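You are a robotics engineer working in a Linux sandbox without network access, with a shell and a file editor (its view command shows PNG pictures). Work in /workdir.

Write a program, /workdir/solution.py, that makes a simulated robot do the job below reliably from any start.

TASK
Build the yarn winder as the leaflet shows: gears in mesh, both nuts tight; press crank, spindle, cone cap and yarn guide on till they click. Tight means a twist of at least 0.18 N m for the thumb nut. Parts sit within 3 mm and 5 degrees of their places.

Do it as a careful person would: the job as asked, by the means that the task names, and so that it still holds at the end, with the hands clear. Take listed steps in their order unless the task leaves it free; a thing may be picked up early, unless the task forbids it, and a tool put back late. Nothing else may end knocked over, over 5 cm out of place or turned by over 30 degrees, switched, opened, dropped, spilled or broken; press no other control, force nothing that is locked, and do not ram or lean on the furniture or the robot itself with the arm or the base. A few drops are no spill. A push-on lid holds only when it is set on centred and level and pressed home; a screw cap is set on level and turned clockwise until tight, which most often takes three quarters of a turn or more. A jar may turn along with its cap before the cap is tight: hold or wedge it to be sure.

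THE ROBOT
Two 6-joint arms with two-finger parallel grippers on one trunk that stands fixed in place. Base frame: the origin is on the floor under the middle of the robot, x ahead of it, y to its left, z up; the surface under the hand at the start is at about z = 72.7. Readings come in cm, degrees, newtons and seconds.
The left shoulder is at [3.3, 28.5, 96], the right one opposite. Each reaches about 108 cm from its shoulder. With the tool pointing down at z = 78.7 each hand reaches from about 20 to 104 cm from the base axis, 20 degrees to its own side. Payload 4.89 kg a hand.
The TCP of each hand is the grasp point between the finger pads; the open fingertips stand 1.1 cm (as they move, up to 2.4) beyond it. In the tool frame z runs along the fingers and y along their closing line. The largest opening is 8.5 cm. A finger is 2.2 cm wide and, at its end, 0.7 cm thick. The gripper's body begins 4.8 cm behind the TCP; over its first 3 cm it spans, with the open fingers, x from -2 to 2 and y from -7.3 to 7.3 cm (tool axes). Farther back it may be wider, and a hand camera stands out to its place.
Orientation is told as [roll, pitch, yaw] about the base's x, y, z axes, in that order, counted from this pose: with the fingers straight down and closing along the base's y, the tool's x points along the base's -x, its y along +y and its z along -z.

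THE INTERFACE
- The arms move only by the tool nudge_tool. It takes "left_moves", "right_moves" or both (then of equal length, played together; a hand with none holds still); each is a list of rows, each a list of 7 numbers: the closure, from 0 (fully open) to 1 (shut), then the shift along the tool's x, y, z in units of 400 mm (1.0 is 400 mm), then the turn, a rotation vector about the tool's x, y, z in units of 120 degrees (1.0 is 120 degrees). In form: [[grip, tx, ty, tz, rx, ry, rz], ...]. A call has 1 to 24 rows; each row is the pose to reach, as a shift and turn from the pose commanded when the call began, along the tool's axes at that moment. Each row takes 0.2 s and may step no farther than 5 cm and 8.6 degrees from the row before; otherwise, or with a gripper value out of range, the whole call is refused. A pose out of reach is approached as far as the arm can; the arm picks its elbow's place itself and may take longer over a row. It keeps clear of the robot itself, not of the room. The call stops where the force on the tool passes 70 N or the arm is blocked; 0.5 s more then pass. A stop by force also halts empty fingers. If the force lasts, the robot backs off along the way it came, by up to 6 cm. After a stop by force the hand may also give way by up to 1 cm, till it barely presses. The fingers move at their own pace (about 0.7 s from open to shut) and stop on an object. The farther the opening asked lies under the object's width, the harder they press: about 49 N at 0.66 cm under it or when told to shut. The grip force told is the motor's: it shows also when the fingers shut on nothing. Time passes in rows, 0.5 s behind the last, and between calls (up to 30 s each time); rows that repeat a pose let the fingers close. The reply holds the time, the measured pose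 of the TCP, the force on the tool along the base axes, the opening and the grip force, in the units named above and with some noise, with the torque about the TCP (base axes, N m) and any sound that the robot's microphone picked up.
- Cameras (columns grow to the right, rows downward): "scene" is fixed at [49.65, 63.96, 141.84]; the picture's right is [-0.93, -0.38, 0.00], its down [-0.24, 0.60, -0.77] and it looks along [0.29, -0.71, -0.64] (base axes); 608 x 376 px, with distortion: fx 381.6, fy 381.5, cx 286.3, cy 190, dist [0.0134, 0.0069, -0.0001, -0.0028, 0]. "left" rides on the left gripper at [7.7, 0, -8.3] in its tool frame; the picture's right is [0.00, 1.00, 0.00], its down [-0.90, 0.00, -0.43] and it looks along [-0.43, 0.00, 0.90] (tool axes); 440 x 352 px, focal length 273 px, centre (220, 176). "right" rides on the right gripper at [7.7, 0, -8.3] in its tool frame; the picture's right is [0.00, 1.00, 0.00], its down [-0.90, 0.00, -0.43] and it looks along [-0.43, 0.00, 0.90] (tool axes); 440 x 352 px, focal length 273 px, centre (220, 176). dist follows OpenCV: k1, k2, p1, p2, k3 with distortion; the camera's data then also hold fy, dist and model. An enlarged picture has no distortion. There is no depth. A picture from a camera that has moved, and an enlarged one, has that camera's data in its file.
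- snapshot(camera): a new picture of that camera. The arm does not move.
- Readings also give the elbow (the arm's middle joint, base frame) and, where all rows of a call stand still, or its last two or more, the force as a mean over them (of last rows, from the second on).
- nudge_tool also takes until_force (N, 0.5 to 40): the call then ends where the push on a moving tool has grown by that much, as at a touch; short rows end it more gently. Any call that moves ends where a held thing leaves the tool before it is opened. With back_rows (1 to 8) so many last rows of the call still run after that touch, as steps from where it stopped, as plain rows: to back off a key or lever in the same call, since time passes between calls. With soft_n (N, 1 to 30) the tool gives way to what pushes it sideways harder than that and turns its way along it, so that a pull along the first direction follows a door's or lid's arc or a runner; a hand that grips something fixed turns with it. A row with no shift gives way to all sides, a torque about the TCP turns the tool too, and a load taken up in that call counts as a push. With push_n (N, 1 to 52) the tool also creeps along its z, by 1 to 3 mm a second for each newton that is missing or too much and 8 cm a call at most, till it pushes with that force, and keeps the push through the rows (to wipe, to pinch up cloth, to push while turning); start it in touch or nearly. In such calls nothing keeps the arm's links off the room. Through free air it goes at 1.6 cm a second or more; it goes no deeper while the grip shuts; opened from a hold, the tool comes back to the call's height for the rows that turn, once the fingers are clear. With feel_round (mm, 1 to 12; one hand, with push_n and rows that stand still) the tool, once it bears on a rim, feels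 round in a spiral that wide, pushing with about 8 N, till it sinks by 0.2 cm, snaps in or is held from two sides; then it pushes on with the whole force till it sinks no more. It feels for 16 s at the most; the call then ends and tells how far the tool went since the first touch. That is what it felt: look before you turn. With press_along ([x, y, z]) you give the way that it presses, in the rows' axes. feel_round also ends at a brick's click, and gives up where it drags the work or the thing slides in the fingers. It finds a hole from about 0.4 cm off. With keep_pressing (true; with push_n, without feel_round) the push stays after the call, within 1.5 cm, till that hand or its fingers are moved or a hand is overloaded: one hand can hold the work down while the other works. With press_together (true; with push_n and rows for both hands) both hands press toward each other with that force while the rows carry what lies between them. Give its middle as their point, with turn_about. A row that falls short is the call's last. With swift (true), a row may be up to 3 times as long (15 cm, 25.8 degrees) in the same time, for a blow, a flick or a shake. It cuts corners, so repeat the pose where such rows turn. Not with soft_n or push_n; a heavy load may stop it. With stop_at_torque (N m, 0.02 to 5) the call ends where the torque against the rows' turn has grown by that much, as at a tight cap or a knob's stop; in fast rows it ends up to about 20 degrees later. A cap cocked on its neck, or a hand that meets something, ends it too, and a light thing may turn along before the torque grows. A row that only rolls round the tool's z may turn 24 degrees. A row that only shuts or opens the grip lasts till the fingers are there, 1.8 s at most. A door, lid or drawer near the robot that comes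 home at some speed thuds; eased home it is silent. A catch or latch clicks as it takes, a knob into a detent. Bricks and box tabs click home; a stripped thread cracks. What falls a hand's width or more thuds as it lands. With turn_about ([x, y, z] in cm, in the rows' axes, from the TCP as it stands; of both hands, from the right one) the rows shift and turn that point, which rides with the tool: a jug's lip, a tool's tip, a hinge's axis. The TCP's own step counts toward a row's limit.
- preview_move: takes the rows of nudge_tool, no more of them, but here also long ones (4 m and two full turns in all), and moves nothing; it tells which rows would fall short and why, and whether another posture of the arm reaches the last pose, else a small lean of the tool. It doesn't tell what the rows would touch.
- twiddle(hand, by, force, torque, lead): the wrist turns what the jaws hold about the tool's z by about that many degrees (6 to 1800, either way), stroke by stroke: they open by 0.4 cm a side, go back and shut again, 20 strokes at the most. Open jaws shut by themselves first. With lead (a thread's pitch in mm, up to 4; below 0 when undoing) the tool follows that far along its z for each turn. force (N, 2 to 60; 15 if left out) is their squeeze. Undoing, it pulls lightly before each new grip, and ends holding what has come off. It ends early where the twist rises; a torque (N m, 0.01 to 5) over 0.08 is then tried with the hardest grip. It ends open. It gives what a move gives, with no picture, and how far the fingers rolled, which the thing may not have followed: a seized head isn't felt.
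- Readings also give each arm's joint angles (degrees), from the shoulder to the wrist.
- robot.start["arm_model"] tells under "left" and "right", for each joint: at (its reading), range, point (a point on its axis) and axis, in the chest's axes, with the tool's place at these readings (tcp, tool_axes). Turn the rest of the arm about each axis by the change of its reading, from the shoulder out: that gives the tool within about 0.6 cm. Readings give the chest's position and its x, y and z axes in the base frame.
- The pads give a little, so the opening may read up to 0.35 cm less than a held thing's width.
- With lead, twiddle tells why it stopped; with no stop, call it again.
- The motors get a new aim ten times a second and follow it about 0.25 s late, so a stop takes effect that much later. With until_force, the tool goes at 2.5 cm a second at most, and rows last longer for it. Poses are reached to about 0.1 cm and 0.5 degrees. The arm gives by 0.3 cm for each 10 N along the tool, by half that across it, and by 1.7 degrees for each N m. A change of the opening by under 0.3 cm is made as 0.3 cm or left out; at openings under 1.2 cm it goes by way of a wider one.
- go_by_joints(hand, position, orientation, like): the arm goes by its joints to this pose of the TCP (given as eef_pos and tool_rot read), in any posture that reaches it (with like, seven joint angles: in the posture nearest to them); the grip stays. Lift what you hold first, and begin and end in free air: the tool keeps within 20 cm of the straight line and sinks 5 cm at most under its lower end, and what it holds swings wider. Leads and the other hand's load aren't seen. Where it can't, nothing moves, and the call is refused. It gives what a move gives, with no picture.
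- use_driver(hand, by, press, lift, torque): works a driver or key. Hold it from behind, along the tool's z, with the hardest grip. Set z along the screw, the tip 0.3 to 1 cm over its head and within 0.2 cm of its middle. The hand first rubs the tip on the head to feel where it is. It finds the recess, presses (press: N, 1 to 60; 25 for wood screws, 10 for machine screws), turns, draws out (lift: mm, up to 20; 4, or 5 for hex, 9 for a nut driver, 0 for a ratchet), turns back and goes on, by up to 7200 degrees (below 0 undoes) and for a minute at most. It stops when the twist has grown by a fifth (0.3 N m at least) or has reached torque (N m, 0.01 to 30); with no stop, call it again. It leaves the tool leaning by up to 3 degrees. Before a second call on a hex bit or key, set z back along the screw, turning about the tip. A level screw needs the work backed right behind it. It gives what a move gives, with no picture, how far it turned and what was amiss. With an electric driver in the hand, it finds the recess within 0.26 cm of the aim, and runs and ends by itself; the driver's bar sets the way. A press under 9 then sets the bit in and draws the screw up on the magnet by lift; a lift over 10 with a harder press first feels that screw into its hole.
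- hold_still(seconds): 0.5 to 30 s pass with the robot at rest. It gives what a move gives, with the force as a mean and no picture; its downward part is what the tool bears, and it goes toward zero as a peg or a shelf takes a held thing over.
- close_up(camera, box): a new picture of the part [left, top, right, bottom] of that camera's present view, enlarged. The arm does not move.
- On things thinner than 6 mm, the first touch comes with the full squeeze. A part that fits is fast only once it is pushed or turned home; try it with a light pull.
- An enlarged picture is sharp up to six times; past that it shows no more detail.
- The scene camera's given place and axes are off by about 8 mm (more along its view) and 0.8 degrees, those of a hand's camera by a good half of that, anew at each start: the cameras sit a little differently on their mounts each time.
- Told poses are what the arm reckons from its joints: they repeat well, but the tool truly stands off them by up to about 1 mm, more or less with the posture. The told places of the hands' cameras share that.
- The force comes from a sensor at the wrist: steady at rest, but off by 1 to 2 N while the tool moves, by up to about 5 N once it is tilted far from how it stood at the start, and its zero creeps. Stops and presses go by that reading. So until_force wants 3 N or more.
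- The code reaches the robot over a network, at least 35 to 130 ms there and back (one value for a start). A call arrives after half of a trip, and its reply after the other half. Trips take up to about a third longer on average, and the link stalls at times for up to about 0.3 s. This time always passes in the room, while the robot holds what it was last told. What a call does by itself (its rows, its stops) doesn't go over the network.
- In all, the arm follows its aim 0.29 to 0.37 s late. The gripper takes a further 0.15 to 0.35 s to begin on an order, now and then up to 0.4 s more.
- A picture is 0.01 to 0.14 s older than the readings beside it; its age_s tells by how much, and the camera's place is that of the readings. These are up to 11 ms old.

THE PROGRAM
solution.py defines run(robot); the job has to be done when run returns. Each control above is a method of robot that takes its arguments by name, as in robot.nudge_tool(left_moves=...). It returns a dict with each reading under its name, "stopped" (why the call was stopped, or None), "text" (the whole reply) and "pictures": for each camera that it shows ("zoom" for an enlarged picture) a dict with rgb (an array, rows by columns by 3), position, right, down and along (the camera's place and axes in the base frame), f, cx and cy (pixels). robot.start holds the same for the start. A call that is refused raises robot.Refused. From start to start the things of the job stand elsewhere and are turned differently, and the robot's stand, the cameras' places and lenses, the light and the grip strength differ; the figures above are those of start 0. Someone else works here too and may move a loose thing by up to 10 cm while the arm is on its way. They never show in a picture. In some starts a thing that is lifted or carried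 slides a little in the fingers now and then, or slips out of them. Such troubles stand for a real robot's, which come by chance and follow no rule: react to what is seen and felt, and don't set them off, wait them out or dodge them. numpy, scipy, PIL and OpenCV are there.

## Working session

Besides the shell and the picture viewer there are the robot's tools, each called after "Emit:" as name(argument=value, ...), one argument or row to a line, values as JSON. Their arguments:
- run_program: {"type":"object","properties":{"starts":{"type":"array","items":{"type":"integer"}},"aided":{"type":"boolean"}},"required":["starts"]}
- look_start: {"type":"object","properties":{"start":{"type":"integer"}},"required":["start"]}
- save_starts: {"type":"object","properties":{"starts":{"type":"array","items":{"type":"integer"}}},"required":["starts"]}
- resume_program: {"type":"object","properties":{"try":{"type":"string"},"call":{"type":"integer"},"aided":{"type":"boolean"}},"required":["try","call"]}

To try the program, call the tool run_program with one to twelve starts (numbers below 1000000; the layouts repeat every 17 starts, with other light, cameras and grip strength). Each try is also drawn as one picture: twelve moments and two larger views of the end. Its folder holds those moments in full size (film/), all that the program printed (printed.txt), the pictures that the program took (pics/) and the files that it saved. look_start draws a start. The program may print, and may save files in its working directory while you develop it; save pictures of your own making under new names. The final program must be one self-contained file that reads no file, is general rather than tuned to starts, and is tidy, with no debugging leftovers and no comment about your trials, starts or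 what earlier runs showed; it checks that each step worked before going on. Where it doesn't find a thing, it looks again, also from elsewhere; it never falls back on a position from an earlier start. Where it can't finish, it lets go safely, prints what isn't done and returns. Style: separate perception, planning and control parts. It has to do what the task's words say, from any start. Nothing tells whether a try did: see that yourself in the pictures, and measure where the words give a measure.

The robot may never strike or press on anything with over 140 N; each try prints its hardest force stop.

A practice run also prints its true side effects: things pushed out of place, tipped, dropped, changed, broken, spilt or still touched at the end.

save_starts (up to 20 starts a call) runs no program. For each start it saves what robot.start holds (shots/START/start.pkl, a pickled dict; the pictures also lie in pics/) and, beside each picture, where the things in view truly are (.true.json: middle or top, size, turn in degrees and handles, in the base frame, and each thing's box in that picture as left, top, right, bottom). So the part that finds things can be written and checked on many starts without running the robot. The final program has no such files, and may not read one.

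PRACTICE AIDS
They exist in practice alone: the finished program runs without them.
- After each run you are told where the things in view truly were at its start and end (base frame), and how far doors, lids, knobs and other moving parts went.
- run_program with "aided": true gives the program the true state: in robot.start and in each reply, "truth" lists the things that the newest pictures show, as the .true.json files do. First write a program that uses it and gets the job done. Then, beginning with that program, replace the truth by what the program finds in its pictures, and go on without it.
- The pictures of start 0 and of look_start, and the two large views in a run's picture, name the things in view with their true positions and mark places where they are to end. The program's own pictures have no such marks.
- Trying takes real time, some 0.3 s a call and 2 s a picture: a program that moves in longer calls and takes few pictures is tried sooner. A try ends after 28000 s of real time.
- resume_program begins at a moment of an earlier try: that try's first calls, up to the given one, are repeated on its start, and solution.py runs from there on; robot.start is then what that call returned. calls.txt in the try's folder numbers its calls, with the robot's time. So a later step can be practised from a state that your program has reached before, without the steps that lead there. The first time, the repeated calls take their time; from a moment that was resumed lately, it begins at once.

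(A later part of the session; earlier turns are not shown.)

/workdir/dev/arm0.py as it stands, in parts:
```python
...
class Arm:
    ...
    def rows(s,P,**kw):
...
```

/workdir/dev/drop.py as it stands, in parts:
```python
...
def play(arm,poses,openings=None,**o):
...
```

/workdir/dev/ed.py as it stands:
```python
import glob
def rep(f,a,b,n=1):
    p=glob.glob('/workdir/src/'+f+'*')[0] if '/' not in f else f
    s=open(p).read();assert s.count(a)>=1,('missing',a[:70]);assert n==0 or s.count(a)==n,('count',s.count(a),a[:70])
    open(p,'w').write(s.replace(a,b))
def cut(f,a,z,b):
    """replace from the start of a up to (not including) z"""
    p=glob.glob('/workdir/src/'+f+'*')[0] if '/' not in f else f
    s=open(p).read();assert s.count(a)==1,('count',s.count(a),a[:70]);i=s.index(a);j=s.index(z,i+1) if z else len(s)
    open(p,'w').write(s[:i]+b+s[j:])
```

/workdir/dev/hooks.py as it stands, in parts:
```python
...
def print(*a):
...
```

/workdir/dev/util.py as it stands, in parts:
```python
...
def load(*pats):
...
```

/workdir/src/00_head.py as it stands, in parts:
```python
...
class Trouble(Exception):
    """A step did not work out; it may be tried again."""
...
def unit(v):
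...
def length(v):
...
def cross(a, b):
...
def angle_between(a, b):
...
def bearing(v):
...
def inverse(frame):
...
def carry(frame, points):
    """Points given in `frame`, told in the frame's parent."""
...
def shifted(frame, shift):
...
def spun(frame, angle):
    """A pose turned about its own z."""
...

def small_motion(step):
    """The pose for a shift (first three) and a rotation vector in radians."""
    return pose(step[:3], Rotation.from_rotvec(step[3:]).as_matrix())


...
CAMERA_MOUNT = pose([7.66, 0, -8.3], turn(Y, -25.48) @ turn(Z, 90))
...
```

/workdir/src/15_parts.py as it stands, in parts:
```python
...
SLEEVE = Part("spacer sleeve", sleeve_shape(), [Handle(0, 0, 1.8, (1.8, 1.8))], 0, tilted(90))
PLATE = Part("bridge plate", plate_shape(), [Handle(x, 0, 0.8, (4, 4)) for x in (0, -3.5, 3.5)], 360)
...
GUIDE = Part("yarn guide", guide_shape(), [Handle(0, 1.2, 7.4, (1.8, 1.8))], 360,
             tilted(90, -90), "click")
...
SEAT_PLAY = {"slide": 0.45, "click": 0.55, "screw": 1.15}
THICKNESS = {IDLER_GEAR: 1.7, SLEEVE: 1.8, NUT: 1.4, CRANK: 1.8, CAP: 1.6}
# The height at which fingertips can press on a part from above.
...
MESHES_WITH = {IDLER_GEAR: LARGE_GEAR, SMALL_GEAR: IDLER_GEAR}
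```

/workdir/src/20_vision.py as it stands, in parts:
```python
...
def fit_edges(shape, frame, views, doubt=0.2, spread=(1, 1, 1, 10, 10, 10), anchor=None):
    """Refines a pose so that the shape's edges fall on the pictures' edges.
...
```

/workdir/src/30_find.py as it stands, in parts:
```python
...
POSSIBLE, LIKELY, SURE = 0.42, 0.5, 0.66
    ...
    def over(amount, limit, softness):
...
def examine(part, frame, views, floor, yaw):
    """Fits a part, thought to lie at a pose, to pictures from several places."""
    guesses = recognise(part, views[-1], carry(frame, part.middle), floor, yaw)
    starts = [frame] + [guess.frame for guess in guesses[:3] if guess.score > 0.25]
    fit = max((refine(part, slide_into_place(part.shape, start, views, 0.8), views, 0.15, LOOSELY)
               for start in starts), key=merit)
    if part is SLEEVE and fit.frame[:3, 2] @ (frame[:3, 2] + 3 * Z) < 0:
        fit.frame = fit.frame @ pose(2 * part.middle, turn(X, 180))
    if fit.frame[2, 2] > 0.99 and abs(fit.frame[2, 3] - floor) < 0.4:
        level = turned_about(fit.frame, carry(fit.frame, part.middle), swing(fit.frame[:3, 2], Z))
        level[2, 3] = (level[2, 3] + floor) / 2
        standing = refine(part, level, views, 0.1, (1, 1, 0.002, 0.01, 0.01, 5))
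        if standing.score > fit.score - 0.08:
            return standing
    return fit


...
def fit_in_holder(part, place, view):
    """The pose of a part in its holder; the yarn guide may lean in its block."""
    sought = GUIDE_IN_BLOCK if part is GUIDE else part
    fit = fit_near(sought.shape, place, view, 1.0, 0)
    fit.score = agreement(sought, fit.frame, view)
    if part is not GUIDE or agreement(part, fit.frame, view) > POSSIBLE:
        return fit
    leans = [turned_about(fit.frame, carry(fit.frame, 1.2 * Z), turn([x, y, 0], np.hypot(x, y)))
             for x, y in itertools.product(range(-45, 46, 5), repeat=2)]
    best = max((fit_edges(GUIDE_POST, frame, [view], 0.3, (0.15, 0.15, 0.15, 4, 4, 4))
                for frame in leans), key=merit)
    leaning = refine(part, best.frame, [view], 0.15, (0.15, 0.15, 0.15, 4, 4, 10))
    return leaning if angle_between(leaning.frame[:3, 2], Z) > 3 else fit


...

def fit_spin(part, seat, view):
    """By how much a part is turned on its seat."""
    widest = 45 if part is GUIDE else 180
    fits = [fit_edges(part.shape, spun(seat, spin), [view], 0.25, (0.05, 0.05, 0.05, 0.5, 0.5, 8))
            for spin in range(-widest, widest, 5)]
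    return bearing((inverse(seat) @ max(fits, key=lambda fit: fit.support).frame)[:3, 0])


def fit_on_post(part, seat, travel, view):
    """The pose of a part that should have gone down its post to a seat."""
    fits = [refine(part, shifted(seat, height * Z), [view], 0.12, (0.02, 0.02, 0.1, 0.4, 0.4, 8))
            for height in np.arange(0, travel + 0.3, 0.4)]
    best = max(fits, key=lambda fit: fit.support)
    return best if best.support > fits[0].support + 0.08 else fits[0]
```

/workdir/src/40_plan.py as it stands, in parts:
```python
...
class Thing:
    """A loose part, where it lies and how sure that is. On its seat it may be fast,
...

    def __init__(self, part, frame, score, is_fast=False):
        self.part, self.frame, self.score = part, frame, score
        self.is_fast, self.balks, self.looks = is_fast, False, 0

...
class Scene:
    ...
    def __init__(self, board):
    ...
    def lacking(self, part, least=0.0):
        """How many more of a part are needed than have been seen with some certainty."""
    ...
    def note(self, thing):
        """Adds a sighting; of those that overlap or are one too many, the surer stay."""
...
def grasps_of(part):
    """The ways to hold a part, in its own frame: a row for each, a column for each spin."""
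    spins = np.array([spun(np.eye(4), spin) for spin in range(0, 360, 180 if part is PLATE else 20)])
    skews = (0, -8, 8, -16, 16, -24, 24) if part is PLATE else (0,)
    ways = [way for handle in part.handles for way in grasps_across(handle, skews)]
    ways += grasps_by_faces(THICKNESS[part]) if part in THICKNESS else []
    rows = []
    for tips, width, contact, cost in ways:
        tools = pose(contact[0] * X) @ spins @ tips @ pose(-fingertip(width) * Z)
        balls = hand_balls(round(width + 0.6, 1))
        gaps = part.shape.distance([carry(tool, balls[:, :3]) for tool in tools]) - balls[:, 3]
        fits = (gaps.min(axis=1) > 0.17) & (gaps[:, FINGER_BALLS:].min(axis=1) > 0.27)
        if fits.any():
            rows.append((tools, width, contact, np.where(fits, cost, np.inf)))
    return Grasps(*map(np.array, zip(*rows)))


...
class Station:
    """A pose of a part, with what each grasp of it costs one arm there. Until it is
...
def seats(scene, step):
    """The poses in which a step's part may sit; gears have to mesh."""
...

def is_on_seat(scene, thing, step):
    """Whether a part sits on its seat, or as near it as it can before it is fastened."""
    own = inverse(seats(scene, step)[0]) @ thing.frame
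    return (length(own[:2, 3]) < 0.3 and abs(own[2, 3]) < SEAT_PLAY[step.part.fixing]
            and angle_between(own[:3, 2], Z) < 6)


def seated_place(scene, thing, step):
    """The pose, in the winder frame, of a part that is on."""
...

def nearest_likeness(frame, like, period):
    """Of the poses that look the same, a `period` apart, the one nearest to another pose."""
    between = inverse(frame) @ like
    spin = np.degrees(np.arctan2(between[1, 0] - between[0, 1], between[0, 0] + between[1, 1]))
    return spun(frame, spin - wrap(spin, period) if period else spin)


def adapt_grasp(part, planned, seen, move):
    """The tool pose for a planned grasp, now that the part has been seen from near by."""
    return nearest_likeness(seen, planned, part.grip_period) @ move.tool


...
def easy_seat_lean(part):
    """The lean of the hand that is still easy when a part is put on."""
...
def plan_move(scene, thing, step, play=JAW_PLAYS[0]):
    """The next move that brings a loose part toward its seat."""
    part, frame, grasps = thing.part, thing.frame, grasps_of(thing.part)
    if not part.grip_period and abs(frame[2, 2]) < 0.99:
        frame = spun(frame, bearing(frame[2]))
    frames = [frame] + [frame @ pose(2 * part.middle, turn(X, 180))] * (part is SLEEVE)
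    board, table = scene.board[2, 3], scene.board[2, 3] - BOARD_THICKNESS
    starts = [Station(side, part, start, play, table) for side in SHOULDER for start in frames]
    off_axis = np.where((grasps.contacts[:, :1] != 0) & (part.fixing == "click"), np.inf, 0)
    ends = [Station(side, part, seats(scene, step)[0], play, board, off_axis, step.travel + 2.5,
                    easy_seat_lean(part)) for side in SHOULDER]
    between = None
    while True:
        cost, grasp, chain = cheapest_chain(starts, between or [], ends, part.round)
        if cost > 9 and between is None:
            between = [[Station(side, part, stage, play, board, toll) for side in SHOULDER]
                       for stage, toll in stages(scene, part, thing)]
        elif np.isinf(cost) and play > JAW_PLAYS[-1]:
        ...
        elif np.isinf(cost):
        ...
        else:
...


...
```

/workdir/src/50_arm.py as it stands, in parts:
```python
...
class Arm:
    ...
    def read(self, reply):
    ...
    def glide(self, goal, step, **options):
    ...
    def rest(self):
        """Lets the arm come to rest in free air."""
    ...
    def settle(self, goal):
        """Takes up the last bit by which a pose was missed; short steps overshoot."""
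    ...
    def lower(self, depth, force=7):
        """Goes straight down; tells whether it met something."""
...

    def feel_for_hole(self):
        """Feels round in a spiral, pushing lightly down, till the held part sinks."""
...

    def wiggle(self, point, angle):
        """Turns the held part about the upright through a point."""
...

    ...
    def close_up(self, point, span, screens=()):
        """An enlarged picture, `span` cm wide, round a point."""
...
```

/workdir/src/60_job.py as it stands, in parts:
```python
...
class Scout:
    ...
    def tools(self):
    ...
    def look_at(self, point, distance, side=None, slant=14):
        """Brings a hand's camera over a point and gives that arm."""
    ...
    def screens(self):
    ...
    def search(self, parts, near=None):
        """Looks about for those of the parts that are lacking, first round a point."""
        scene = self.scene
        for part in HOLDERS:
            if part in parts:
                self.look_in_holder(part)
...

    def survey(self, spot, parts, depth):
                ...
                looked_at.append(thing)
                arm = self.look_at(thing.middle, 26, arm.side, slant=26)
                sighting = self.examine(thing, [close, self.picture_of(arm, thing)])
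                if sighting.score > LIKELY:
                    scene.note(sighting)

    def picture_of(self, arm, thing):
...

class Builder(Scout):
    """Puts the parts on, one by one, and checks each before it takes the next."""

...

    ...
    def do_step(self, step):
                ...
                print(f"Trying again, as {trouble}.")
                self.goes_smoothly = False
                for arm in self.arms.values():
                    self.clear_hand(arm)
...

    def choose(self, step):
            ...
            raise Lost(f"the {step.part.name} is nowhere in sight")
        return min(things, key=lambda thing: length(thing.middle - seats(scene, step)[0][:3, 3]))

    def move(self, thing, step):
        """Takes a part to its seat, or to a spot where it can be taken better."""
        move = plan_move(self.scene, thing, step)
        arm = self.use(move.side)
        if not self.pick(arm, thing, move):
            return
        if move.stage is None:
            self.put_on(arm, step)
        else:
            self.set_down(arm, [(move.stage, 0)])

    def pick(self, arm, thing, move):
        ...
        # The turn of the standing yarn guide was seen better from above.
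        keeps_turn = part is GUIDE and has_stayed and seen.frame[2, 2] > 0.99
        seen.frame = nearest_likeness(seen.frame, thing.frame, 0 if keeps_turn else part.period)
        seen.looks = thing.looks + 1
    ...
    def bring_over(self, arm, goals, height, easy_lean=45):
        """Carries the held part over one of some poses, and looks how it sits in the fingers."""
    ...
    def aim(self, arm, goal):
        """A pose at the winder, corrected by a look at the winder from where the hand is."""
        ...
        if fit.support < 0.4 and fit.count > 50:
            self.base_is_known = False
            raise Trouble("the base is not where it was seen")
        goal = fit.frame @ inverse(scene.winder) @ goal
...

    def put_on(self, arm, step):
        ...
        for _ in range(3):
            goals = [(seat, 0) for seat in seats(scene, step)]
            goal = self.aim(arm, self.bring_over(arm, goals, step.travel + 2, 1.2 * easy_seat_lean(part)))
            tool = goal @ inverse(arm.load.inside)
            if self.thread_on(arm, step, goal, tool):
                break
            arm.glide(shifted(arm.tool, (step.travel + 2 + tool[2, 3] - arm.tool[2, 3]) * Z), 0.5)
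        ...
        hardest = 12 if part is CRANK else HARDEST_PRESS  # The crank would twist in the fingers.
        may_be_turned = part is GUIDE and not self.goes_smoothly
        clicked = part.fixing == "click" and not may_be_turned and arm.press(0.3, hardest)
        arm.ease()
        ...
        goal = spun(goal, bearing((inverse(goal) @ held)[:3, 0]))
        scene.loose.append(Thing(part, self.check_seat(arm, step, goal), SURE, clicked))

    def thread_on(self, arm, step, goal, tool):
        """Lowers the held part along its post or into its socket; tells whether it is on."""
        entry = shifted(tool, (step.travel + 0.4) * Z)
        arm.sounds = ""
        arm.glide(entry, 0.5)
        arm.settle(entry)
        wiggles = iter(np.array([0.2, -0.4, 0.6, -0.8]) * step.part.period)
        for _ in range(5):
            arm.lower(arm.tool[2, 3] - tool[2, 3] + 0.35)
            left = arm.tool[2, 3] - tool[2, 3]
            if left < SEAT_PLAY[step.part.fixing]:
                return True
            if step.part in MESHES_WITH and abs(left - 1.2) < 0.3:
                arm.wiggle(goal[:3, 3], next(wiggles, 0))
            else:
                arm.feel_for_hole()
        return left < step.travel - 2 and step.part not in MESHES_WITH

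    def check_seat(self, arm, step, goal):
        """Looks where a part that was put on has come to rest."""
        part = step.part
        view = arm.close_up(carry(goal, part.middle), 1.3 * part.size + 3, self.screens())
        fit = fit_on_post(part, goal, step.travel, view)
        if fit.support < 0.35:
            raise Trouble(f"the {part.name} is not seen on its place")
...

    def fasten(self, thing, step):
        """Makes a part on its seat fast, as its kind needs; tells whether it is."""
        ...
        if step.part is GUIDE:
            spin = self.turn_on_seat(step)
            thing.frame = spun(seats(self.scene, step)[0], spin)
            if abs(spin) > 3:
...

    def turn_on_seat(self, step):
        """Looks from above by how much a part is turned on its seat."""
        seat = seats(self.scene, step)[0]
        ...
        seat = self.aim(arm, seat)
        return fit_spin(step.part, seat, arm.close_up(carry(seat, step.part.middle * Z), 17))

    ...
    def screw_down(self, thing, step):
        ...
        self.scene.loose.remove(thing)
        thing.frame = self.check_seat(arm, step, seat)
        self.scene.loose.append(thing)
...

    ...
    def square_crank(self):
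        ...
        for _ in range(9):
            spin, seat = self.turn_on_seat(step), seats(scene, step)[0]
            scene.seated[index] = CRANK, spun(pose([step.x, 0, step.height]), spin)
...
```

View /tmp/m.png

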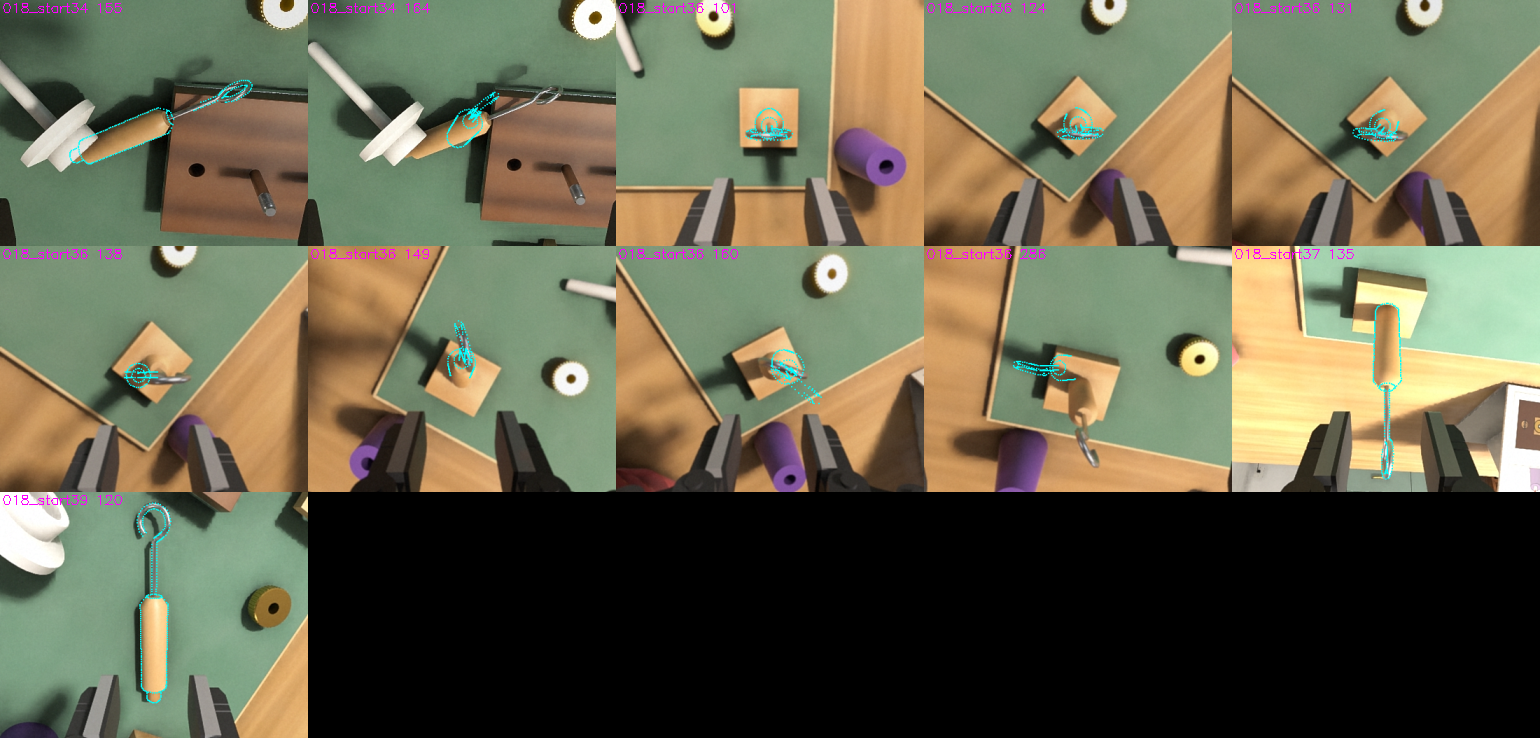

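```bash
cd /workdir && cat > /tmp/e.py <<'E'
exec(open('/workdir/dev/ed.py').read())
# reversible parts
rep('15','THICKNESS = {','# Parts that are the same when turned over.\nREVERSIBLE = (SLEEVE, PLATE)\nTHICKNESS = {')
rep('30','if part is SLEEVE and fit.frame','if part in REVERSIBLE and fit.frame')
rep('40','* (part is SLEEVE)','* (part in REVERSIBLE)')
# guide grasps seen from the side
rep('40','''        if fits.any():
            rows.append((tools, width, contact, np.where(fits, cost, np.inf)))''','''        is_seen_end_on = part is GUIDE and length((tools[0] @ CAMERA_MOUNT)[:2, 3]) < 6
        if fits.any():
            rows.append((tools, width, contact, np.where(fits, cost + 4 * is_seen_end_on, np.inf)))''')
rep('40','def is_on_seat(','''def ways_to_sit(scene, step):
    """The seats, each with a toll; the yarn guide may also stand turned, to be taken anew."""
    ways = [(seat, 0.0) for seat in seats(scene, step)]
    return ways + [(spun(ways[0][0], spin), 6.0) for spin in range(20, 360, 20) if step.part is GUIDE]


def is_on_seat(''')
rep('40','''    ends = [Station(side, part, seats(scene, step)[0], play, board, off_axis, step.travel + 2.5,
                    easy_seat_lean(part)) for side in SHOULDER]
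''','''    ends = [Station(side, part, seat, play, board, toll + off_axis, step.travel + 2.5, easy_seat_lean(part))
            for side in SHOULDER for seat, toll in ways_to_sit(scene, step)[:1 if part.round else None]]
''')
rep('60','''            goals = [(seat, 0) for seat in seats(scene, step)]
            goal = self.aim(arm, self.bring_over(arm, goals, step.travel + 2, 1.2 * easy_seat_lean(part)))
            tool = goal @ inverse(arm.load.inside)
            if self.thread_on(arm, step, goal, tool):
''','''            goal = self.bring_over(arm, ways_to_sit(scene, step), step.travel + 2, 1.2 * easy_seat_lean(part))
            goal = self.aim(arm, goal)
            tool = goal @ inverse(arm.load.inside)
            # A yarn guide that may be turned wrongly must not click before it has been looked at.
            loosely = part is GUIDE and not (self.goes_smoothly and goal[:3, 0] @ scene.winder[:3, 0] > 0.99)
            if self.thread_on(arm, step, goal, shifted(tool, 0.6 * loosely * Z)):
''')
rep('60','''        may_be_turned = part is GUIDE and not self.goes_smoothly
        clicked = part.fixing == "click" and not may_be_turned and''','''        clicked = part.fixing == "click" and not loosely and''')
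cut('60','    def thread_on(','    def check_seat(','''    def thread_on(self, arm, step, goal, tool):
        """Lowers the held part along its post or into its socket; tells whether it is on."""
        entry = shifted(goal @ inverse(arm.load.inside), (step.travel + 0.4) * Z)
        arm.sounds = ""
        arm.glide(entry, 0.5)
        arm.settle(entry)
        wiggles = iter(np.array([0.2, -0.4, 0.6, -0.8]) * step.part.period)
        aside = unit(tool[:3, 1] * [1, 1, 0])
        for x, y in PROBES:
            arm.lower(arm.tool[2, 3] - tool[2, 3] + 0.35)
            left, sunk = arm.tool[2, 3] - tool[2, 3], entry[2, 3] - arm.tool[2, 3]
            if left < SEAT_PLAY[step.part.fixing] and sunk > 0.65:
                return True
            if step.part in MESHES_WITH and abs(left - 1.2) < 0.3:
                arm.wiggle(goal[:3, 3], next(wiggles, 0))
            elif sunk > 2.4 and step.part is not PLATE:
                return True
            else:
                above = shifted(tool, x * cross(aside, Z) + y * aside + (left + 0.5) * Z)
                arm.play([shifted(arm.tool, 0.5 * Z), above, above])
                arm.settle(above)
        return False

''')
rep('60','''class Builder(Scout):''','''# Where to try next when a part misses its post: across the pads, and from pad to pad.
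PROBES = [(0.2, 0), (-0.2, 0), (0, 0.2), (0, -0.2), (0.4, 0), (-0.4, 0), (0, 0)]


class Builder(Scout):''')
cut('50','    def feel_for_hole(','    def wiggle(','')
rep('60','''            spin = self.turn_on_seat(step)
            thing.frame''','''            spin = self.turn_on_seat(step, bearing(seated_place(self.scene, thing, step)[:3, 0]), 45)
            thing.frame''')
rep('60','''    def turn_on_seat(self, step):
        """Looks from above by how much a part is turned on its seat."""''','''    def turn_on_seat(self, step, expected, doubt):
        """Looks from above by how much a part is turned on its seat."""''')
rep('60','''        return fit_spin(step.part, seat, arm.close_up(carry(seat, step.part.middle * Z), 17))''','''        view = arm.close_up(carry(seat, step.part.middle * Z), 17)
        return fit_spin(step.part, seat, view, expected + np.arange(-doubt, doubt, 5))''')
rep('60','self.turn_on_seat(step), seats','self.turn_on_seat(step, 0, 180), seats')
cut('30','def fit_spin(','def fit_on_post(','''def fit_spin(part, seat, view, spins):
    """By how much a part is turned on its seat; it is near one of `spins`."""
    fits = [fit_edges(part.shape, spun(seat, spin), [view], 0.25, (0.05, 0.05, 0.05, 0.7, 0.7, 8))
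            for spin in spins]
    return bearing((inverse(seat) @ max(fits, key=lambda fit: fit.support).frame)[:3, 0])


''')
rep('30','''    best = max(fits, key=lambda fit: fit.support)
    return best if best.support > fits[0].support + 0.08 else fits[0]''','''    best = max(fits, key=lambda fit: fit.support + 0.08 * (fit is fits[0]))
    if part is GUIDE:
        best.frame = nearest_likeness(best.frame, seat, 0)
    return best''')
s=open('/workdir/src/40_plan.py').read();i=s.index('def nearest_likeness(');j=s.index('def adapt_grasp(');fn=s[i:j];open('/workdir/src/40_plan.py','w').write(s[:i]+s[j:])
rep('00','def small_motion(',fn+'def small_motion(')
rep('60','''        keeps_turn = part is GUIDE and has_stayed and seen.frame[2, 2] > 0.99
''','''        keeps_turn = part is GUIDE and seen.frame[2, 2] > 0.99 and abs(seen.frame[:, 0] @ thing.frame[:, 0]) > 0.8
''')
# look again, and look on the seat
rep('60','''        move = plan_move(self.scene, thing, step)
''','''        try:
            move = plan_move(self.scene, thing, step)
        except Trouble:
            self.scene.loose.remove(thing)
            self.look_closer(thing, self.picture_of(self.look_at(thing.middle, 26, slant=0), thing))
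            raise
''')
rep('60','''                arm = self.look_at(thing.middle, 26, arm.side, slant=26)
                sighting = self.examine(thing, [close, self.picture_of(arm, thing)])
                if sighting.score > LIKELY:
                    scene.note(sighting)
''','''                self.look_closer(thing, close, arm.side)

    def look_closer(self, thing, view, side=None):
        """Takes a second view of a thing, and notes it if both agree."""
        arm = self.look_at(thing.middle, 26, side, slant=26)
        sighting = self.examine(thing, [view, self.picture_of(arm, thing)])
        if sighting.score > LIKELY:
            self.scene.note(sighting)
''')
rep('60','''                self.goes_smoothly = False
''','''                self.goes_smoothly = self.base_is_known = False
''')
rep('60','''            self.base_is_known = False
            raise Trouble("the base is not where''','''            raise Trouble("the base is not where''')
rep('60','''        scene = self.scene
        if scene.lacking(step.part) > 0:
            self.search''','''        scene, seat = self.scene, seats(self.scene, step)[0]
        if scene.lacking(step.part) > 0:
            with suppress(Trouble):
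                scene.note(self.check_seat(self.look_at(seat[:3, 3], 26, slant=26), step, seat, LIKELY))
        if scene.lacking(step.part) > 0:
            self.search''')
rep('60','length(thing.middle - seats(scene, step)[0][:3, 3]))','length(thing.middle - seat[:3, 3]))')
cut('60','    def check_seat(','    def fasten(','''    def check_seat(self, arm, step, goal, least=0.0):
        """Looks where on its post a part has come to rest."""
        part = step.part
        view = arm.close_up(carry(goal, part.middle), 1.3 * part.size + 3, self.screens())
        fit = fit_on_post(part, goal, step.travel, view)
        if fit.support < 0.35 or fit.score < least:
            raise Trouble(f"the {part.name} is not seen on its place")
        return Thing(part, fit.frame, SURE)

''')
rep('60','''        scene.loose.append(Thing(part, self.check_seat(arm, step, goal), SURE, clicked))
''','''        scene.loose.append(self.check_seat(arm, step, goal))
        scene.loose[-1].is_fast = clicked
''')
rep('60','thing.frame = self.check_seat(arm, step, seat)','thing.frame = self.check_seat(arm, step, seat).frame')
rep('40','def __init__(self, part, frame, score, is_fast=False):','def __init__(self, part, frame, score):')
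rep('40','= is_fast, False, 0','= False, False, 0')
rep('30','''    return leaning if angle_between(leaning.frame[:3, 2], Z) > 3 else fit''','''    return leaning if leaning.score > POSSIBLE else fit''')
E
python /tmp/e.py; cat runs/01[678]_*/dbg.txt | grep -B0 "threaded\|STEP" | awk '/STEP/{s=$4" "$5} /threaded/{print s, $0}' | python -c "
import sys,re,collections,numpy as np
D=collections.defaultdict(list)
for l in sys.stdin:
    m=re.search(r'^([a-z ]+).*?\[(.*?)\]',l);D[m[1].strip()].append(float(m[2].split()[2]))
for k in D:print(k,np.round(np.percentile(D[k],[0,10,50,90,100]),2))
"; grep -h "holder" runs/018_*/dbg.txt | awk '$2<40' | cut -c1-140 | grep guide
```

```text
large gear [-0.13 -0.07 -0.02  0.05  0.08]
idler gear [-0.04 -0.02  0.    0.08  0.14]
small gear [-0.08 -0.08 -0.04  0.07  0.07]
spacer sleeve [-0.11 -0.03  0.01  0.05  0.13]
bridge plate [0.03 0.04 0.06 0.1  0.12]
thumb nut [0.71 0.74 0.77 0.85 0.94]
crank [0.18 0.18 0.21 0.24 0.38]
spindle [0.21 0.22 0.25 0.27 0.3 ]
yarn cone [0.09 0.1  0.14 0.16 0.17]
cone cap [0.17 0.18 0.2  0.23 0.25]
yarn guide [-0.05 -0.03  0.05  0.12  0.54]
  32   25   holder yarn guide 0.77 at [33.02 11.11  0.34] tilt 0.0 | err [ 0.09 -0.   -0.15] truetilt 0 dyaw -0.1
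  44   27   holder yarn guide 0.73 at [33.   11.08  0.31] tilt 0.0 | err [-0.   -0.1  -0.26] truetilt 0 dyaw 0.2
  32   25   holder yarn guide 0.64 at [33.   11.05  0.42] tilt 0.0 | err [ 0.03 -0.04 -0.11] truetilt 0 dyaw -0.3
  41   27   holder yarn guide 0.71 at [33.03 11.    0.32] tilt 0.0 | err [-0.11 -0.07 -0.06] truetilt 0 dyaw 0.5
  30   25   holder yarn guide 0.73 at [33.   11.03  0.4 ] tilt 0.0 | err [ 0.01  0.09 -0.07] truetilt 0 dyaw 0.0
  31   25   holder yarn guide 0.72 at [33.   11.06  0.33] tilt 0.0 | err [-0.05 -0.04 -0.28] truetilt 0 dyaw 0.1
  32   25   holder yarn guide 0.71 at [33.08 10.96  0.37] tilt 0.0 | err [ 0.02 -0.06 -0.16] truetilt 0 dyaw -0.3
  32   25   holder yarn guide 0.72 at [32.94 11.05  0.38] tilt 0.0 | err [-0.05  0.08 -0.2 ] truetilt 0 dyaw -0.1
  31   25   holder yarn guide 0.70 at [32.97 11.07  0.38] tilt 0.0 | err [-0.11 -0.12 -0.19] truetilt 0 dyaw 0.2
  31   25   holder yarn guide 0.72 at [33.04 10.89  0.27] tilt 0.0 | err [ 0.03  0.07 -0.15] truetilt 0 dyaw -0.0
```

```bash
cd /workdir && ls . dev src && wc -l src/*.py && cat dev/hooks.py dev/mk.sh dev/drop.py; cat /tmp/x.py
```

```text
.:
dev
lay.py
pics
runs
shots
solution.py
src
start0

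dev:
arm0.py
cal14.pkl
cal7.pkl
calls.py
cases.py
data1.py
detshow.py
dettest.py
dims.py
drop.py
ed.py
exp0.py
geom.py
hooks.py
lib0.py
logs.py
mk.sh
mont.py
mount14.pkl
plantest.py
regress.py
track.py
util.py

src:
00_head.py
10_shapes.py
15_parts.py
20_vision.py
30_find.py
40_plan.py
50_arm.py
60_job.py
   182 src/00_head.py
   204 src/10_shapes.py
   172 src/15_parts.py
   179 src/20_vision.py
   302 src/30_find.py
   504 src/40_plan.py
   182 src/50_arm.py
   516 src/60_job.py
  2241 total

# ======================= development hooks (not part of the final program) =======================
import pickle,time,traceback,builtins
np.set_printoptions(suppress=True,precision=2,linewidth=170)
TN={'spindle':'cone spindle'}
class Rec:
    def __init__(s,r):s.r=r;s.start=r.start;s.Refused=r.Refused;s.truth=[];s.t=0;s.n=0;s.np=0;s.log=[]
    def __getattr__(s,n):
        def f(**k):
            s.n+=1
            try:r=getattr(s.r,n)(**k)
            except s.r.Refused as e:
                s.log.append((n,k,str(e)));print('REFUSED',n,e);raise
            s.t=r.get('time_s',s.t);s.reply=r
            if r.get('pictures'):s.truth=r.get('truth',[]);s.np+=1
            q={a:b for a,b in r.items() if a!='text'}
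            q['pictures']={c:dict(p,rgb=cv2.imencode('.png',p['rgb'])[1]) for c,p in (r.get('pictures') or {}).items()}
            s.log.append((n,k,q))
            st=r.get('stopped')
            if st and 'changed by as much' not in st or r.get('heard') or 'feel_round' in k:print('      ~',n,(st or '').partition('): ')[2].split(';')[0] or st,r.get('heard') or '',[b for a,b in r.items() if not a.startswith(('left_','right_','chest','time','text','truth','pic','stopped','heard')) and 'joints allow' not in a])
            return r
        return f
R=None;T0=time.time()
def print(*a):
    with open('dbg.txt','a') as f:builtins.print('%4d %4d'%(R.t,R.n),*a,file=f)
    if str(a[0]).startswith(('Giving','END')):builtins.print(R.n,*a)
def vs(part,F):
    m=carry(F,part.middle);ts=[t for t in R.truth if t['name']==TN.get(part.name,part.name) and 'centre' in t]
    out='at %s tilt %.1f'%(carry(inverse(BLD.scene.winder),F[:3,3]),angle_between(F[:3,2],Z))
    if ts:
        t=min(ts,key=lambda t:length(m-t['centre']));out+=' | err %s truetilt %s'%(m-t['centre'],t['tilt'])
        if part.period:out+=' dyaw %.1f'%wrap(bearing(F[:3,0])-t['yaw'],part.period)
    return out
def overlay(v,shape,F,name):
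    im=v.rgb.copy()
    for x,y in v.outline(shape,F)[1].round().astype(int):im[y:y+2,x:x+2]=(0,255,255)
    cv2.imwrite('o_%04d_%s.jpg'%(R.n,name.replace(' ','_')),im[...,::-1])
def after(owner,name):
    def deco(g):
        f=owner[name] if isinstance(owner,dict) else getattr(owner,name)
        def w(*a,**k):
            r=f(*a,**k)
            try:g(r,*a,**k)
            except Exception:traceback.print_exc()
            return r
        owner.__setitem__(name,w) if isinstance(owner,dict) else setattr(owner,name,w)
    return deco
G_=globals()
@after(G_,'examine')
def _(r,part,frame,views,*a):
    CASES.append(('examine',part.name,frame,[v.tag['n'] for v in views],a,r.frame))
    print('  examine',part.name,'%.2f'%r.score,vs(part,r.frame))
    for i,v in enumerate(views):overlay(v,part.shape,r.frame,'ex%d_'%i+part.name)
@after(G_,'fit_in_holder')
def _(r,part,place,view):CASES.append(('holder',part.name,place,[view.tag['n']],r.frame));print('  holder',part.name,'%.2f'%r.score,vs(part,r.frame));overlay(view,part.shape,r.frame,'holder_'+part.name)
@after(G_,'recognise')
def _(r,part,view,*a):CASES.append(('recognise',part.name,None,[view.tag['n']],a,r[0].frame))
@after(G_,'fit_pads')
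def _(r,*a):print('  pads %.2f'%r.support)
@after(G_,'fit_held')
def _(r,part,frame,grip,view):
    CASES.append(('held',part.name,frame,[view.tag['n']],grip,r[0]))
    m=motion_of(inverse(grip)@r[0]@inverse(frame)@grip)
    print('  held',part.name,'SLID' if r[1] else '','%.2f'%fit_edges(part.shape,r[0],[view],.03,[.001]*6).support,m[:3],np.degrees(m[3:]),vs(part,r[0]).partition('|')[2]);overlay(view,part.shape,r[0],'held_'+part.name)
@after(G_,'fit_on_post')
def _(r,part,seat,travel,view):CASES.append(('seat',part.name,seat,[view.tag['n']],travel,r.frame));print('  seat',part.name,'%.2f'%r.support,vs(part,r.frame));overlay(view,part.shape,r.frame,'seat_'+part.name)
@after(G_,'fit_spin')
def _(r,part,seat,view):print('  spin %.1f'%r,vs(part,spun(seat,r)));overlay(view,part.shape,spun(seat,r),'spin')
@after(G_,'plan_move')
def _(m,scene,thing,step,*a):print('  plan',thing.part.name,m.side,'lean %d'%angle_between((thing.frame@m.tool)[:3,2],-Z),'w %.1f+%.1f'%(m.width,m.play),'seat' if m.stage is None else 'stage %s tilt %d'%(carry(inverse(scene.board),m.stage[:3,3]).round(),angle_between(m.stage[:3,2],Z)))
@after(Scene,'note')
def _(r,sc,t):print('  note',t.part.name,'%.2f'%t.score,vs(t.part,t.frame),'' if t in sc.loose else 'DROPPED')
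@after(Scene,'move_winder')
def _(r,s,F):
    if not BLD.base_is_known:print('  base',F[:3,3],'%.2f'%bearing(F[:3,0]),'%.2f'%LASTFIT.support,[(t['centre'],t['yaw']) for t in R.truth if t['name']=='winder base'])
@after(Scout,'survey')
def _(r,s,spot,parts,depth):print(' surveyed',carry(inverse(s.scene.board),spot)[:2].round(),len(parts),depth,'pics',R.np)
@after(Builder,'aim')
def _(r,s,arm,goal):print('  aim',r[:3,3]-goal[:3,3],'%.2f %d'%(LASTFIT.support,LASTFIT.count))
@after(G_,'fit_edges')
def _(r,*a):
    global LASTFIT;LASTFIT=r
@after(Arm,'view_of')
def _(r,arm,*a):r.tag=dict(n=R.n,camera=r.camera,tool=arm.tool,opening=arm.opening,balance=arm.balance,winder=BLD.scene.winder,seated=[(p.name,f) for p,f in BLD.scene.seated],fixtures=[f for _,f in BLD.scene.fixtures]);VIEWS[R.n]=r.tag
VIEWS={};CASES=[]
@after(Builder,'thread_on')
def _(r,s,arm,step,goal,tool):print('  threaded',r,arm.tool[:3,3]-tool[:3,3],arm.push)
@after(Builder,'close_on')
def _(r,s,arm,grasp,move):print('  grip',arm.opening,arm.squeeze,arm.tool[:3,3]-grasp[:3,3])
@after(Arm,'wiggle')
def _(r,arm,p,a):print('  wiggle',a)
_press=Arm.press
def press(arm,*a):
    k=len(R.log);z=arm.tool[2,3];r=_press(arm,*a)
    print('  press',r,' '.join('%.2f/%d'%(q[arm.side+'_eef_pos'][2]-z,q[arm.side+'_wrist_force'][2]) for n,a,q in R.log[k:]));return r
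Arm.press=press
@after(Arm,'run_nut_down')
def _(r,arm,arc,*a):print('  nut down',r,np.array(arc))
@after(Builder,'__init__')
def _(r,s,robot):
    global BLD;BLD=s
_step=Builder.do_step
def do_step(s,step):
    STATES[R.n]=dict(board=s.scene.board,winder=s.scene.winder,loose=[(t.part.name,t.frame,t.score) for t in s.scene.loose],seated=[(p.name,f) for p,f in s.scene.seated],fixtures=[f for _,f in s.scene.fixtures],arms={k:(a.mount,a.balance) for k,a in s.arms.items()})
    print('STEP',step.part.name);_step(s,step)
Builder.do_step=do_step;STATES={}
_run=run
def run(robot):
    global R;R=Rec(robot)
    try:_run(R)
    except Exception:print('END CRASH',traceback.format_exc())
    finally:
        print('END real',int(time.time()-T0),'pics',R.np)
        pickle.dump((R.start,R.log),open('log.pkl','wb'));pickle.dump(STATES,open('states.pkl','wb'));pickle.dump((VIEWS,CASES),open('cases.pkl','wb'))
#!/bin/bash
# usage: mk.sh [extra files]
cd /workdir; cat src/*.py dev/hooks.py "$@" > solution.py; python -c "import solution"

# ---- practice only: let parts go on purpose, to exercise the recovery ----
import random
DROP={}   # part -> (probability, max count)
_play=Arm.play
def play(arm,poses,openings=None,**o):
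    ld=arm.load
    if ld and openings is None:
        if not hasattr(ld,'left'):
            p,n=DROP.get(ld.part,(0,0));ld.left=None
            if n>0 and RNG.random()<p:ld.left=RNG.randint(3,15);DROP[ld.part]=p,n-1
        if ld.left is not None and len(poses)>3 and not o:
            if ld.left<len(poses):
                k=ld.left;ld.left=None;poses=(list(poses)+[poses[-1]]*2)[:k+3];print('  DROP',ld.part.name,carry(inverse(BLD.scene.board),(poses[k]@ld.inside)[:3,3]))
                return _play(arm,poses,[arm.asked]*k+[ld.width+.5]*3)
            ld.left-=len(poses)
    return _play(arm,poses,openings,**o)
Arm.play=play
_run2=run
def run(robot):
    global RNG;RNG=random.Random(int(robot.start['pictures']['left']['rgb'].sum()));_run2(robot)
DROP.update({GUIDE:(1,2),PLATE:(1,2)})
STEPS[:]=[STEPS[12]]+STEPS[3:6]+STEPS[:3]+STEPS[6:12]
def build(s):
    s.get_ready()
    for st in STEPS[:4]:
        try:s.do_step(st)
        except (Trouble,Lost) as e:
            print('Giving up',e);s.scene.seated.append((st.part,pose([0,0,-30])))
            for a in s.arms.values():s.clear_hand(a)
Builder.build=build
SURVEY_SPOTS[6:]=[]
```

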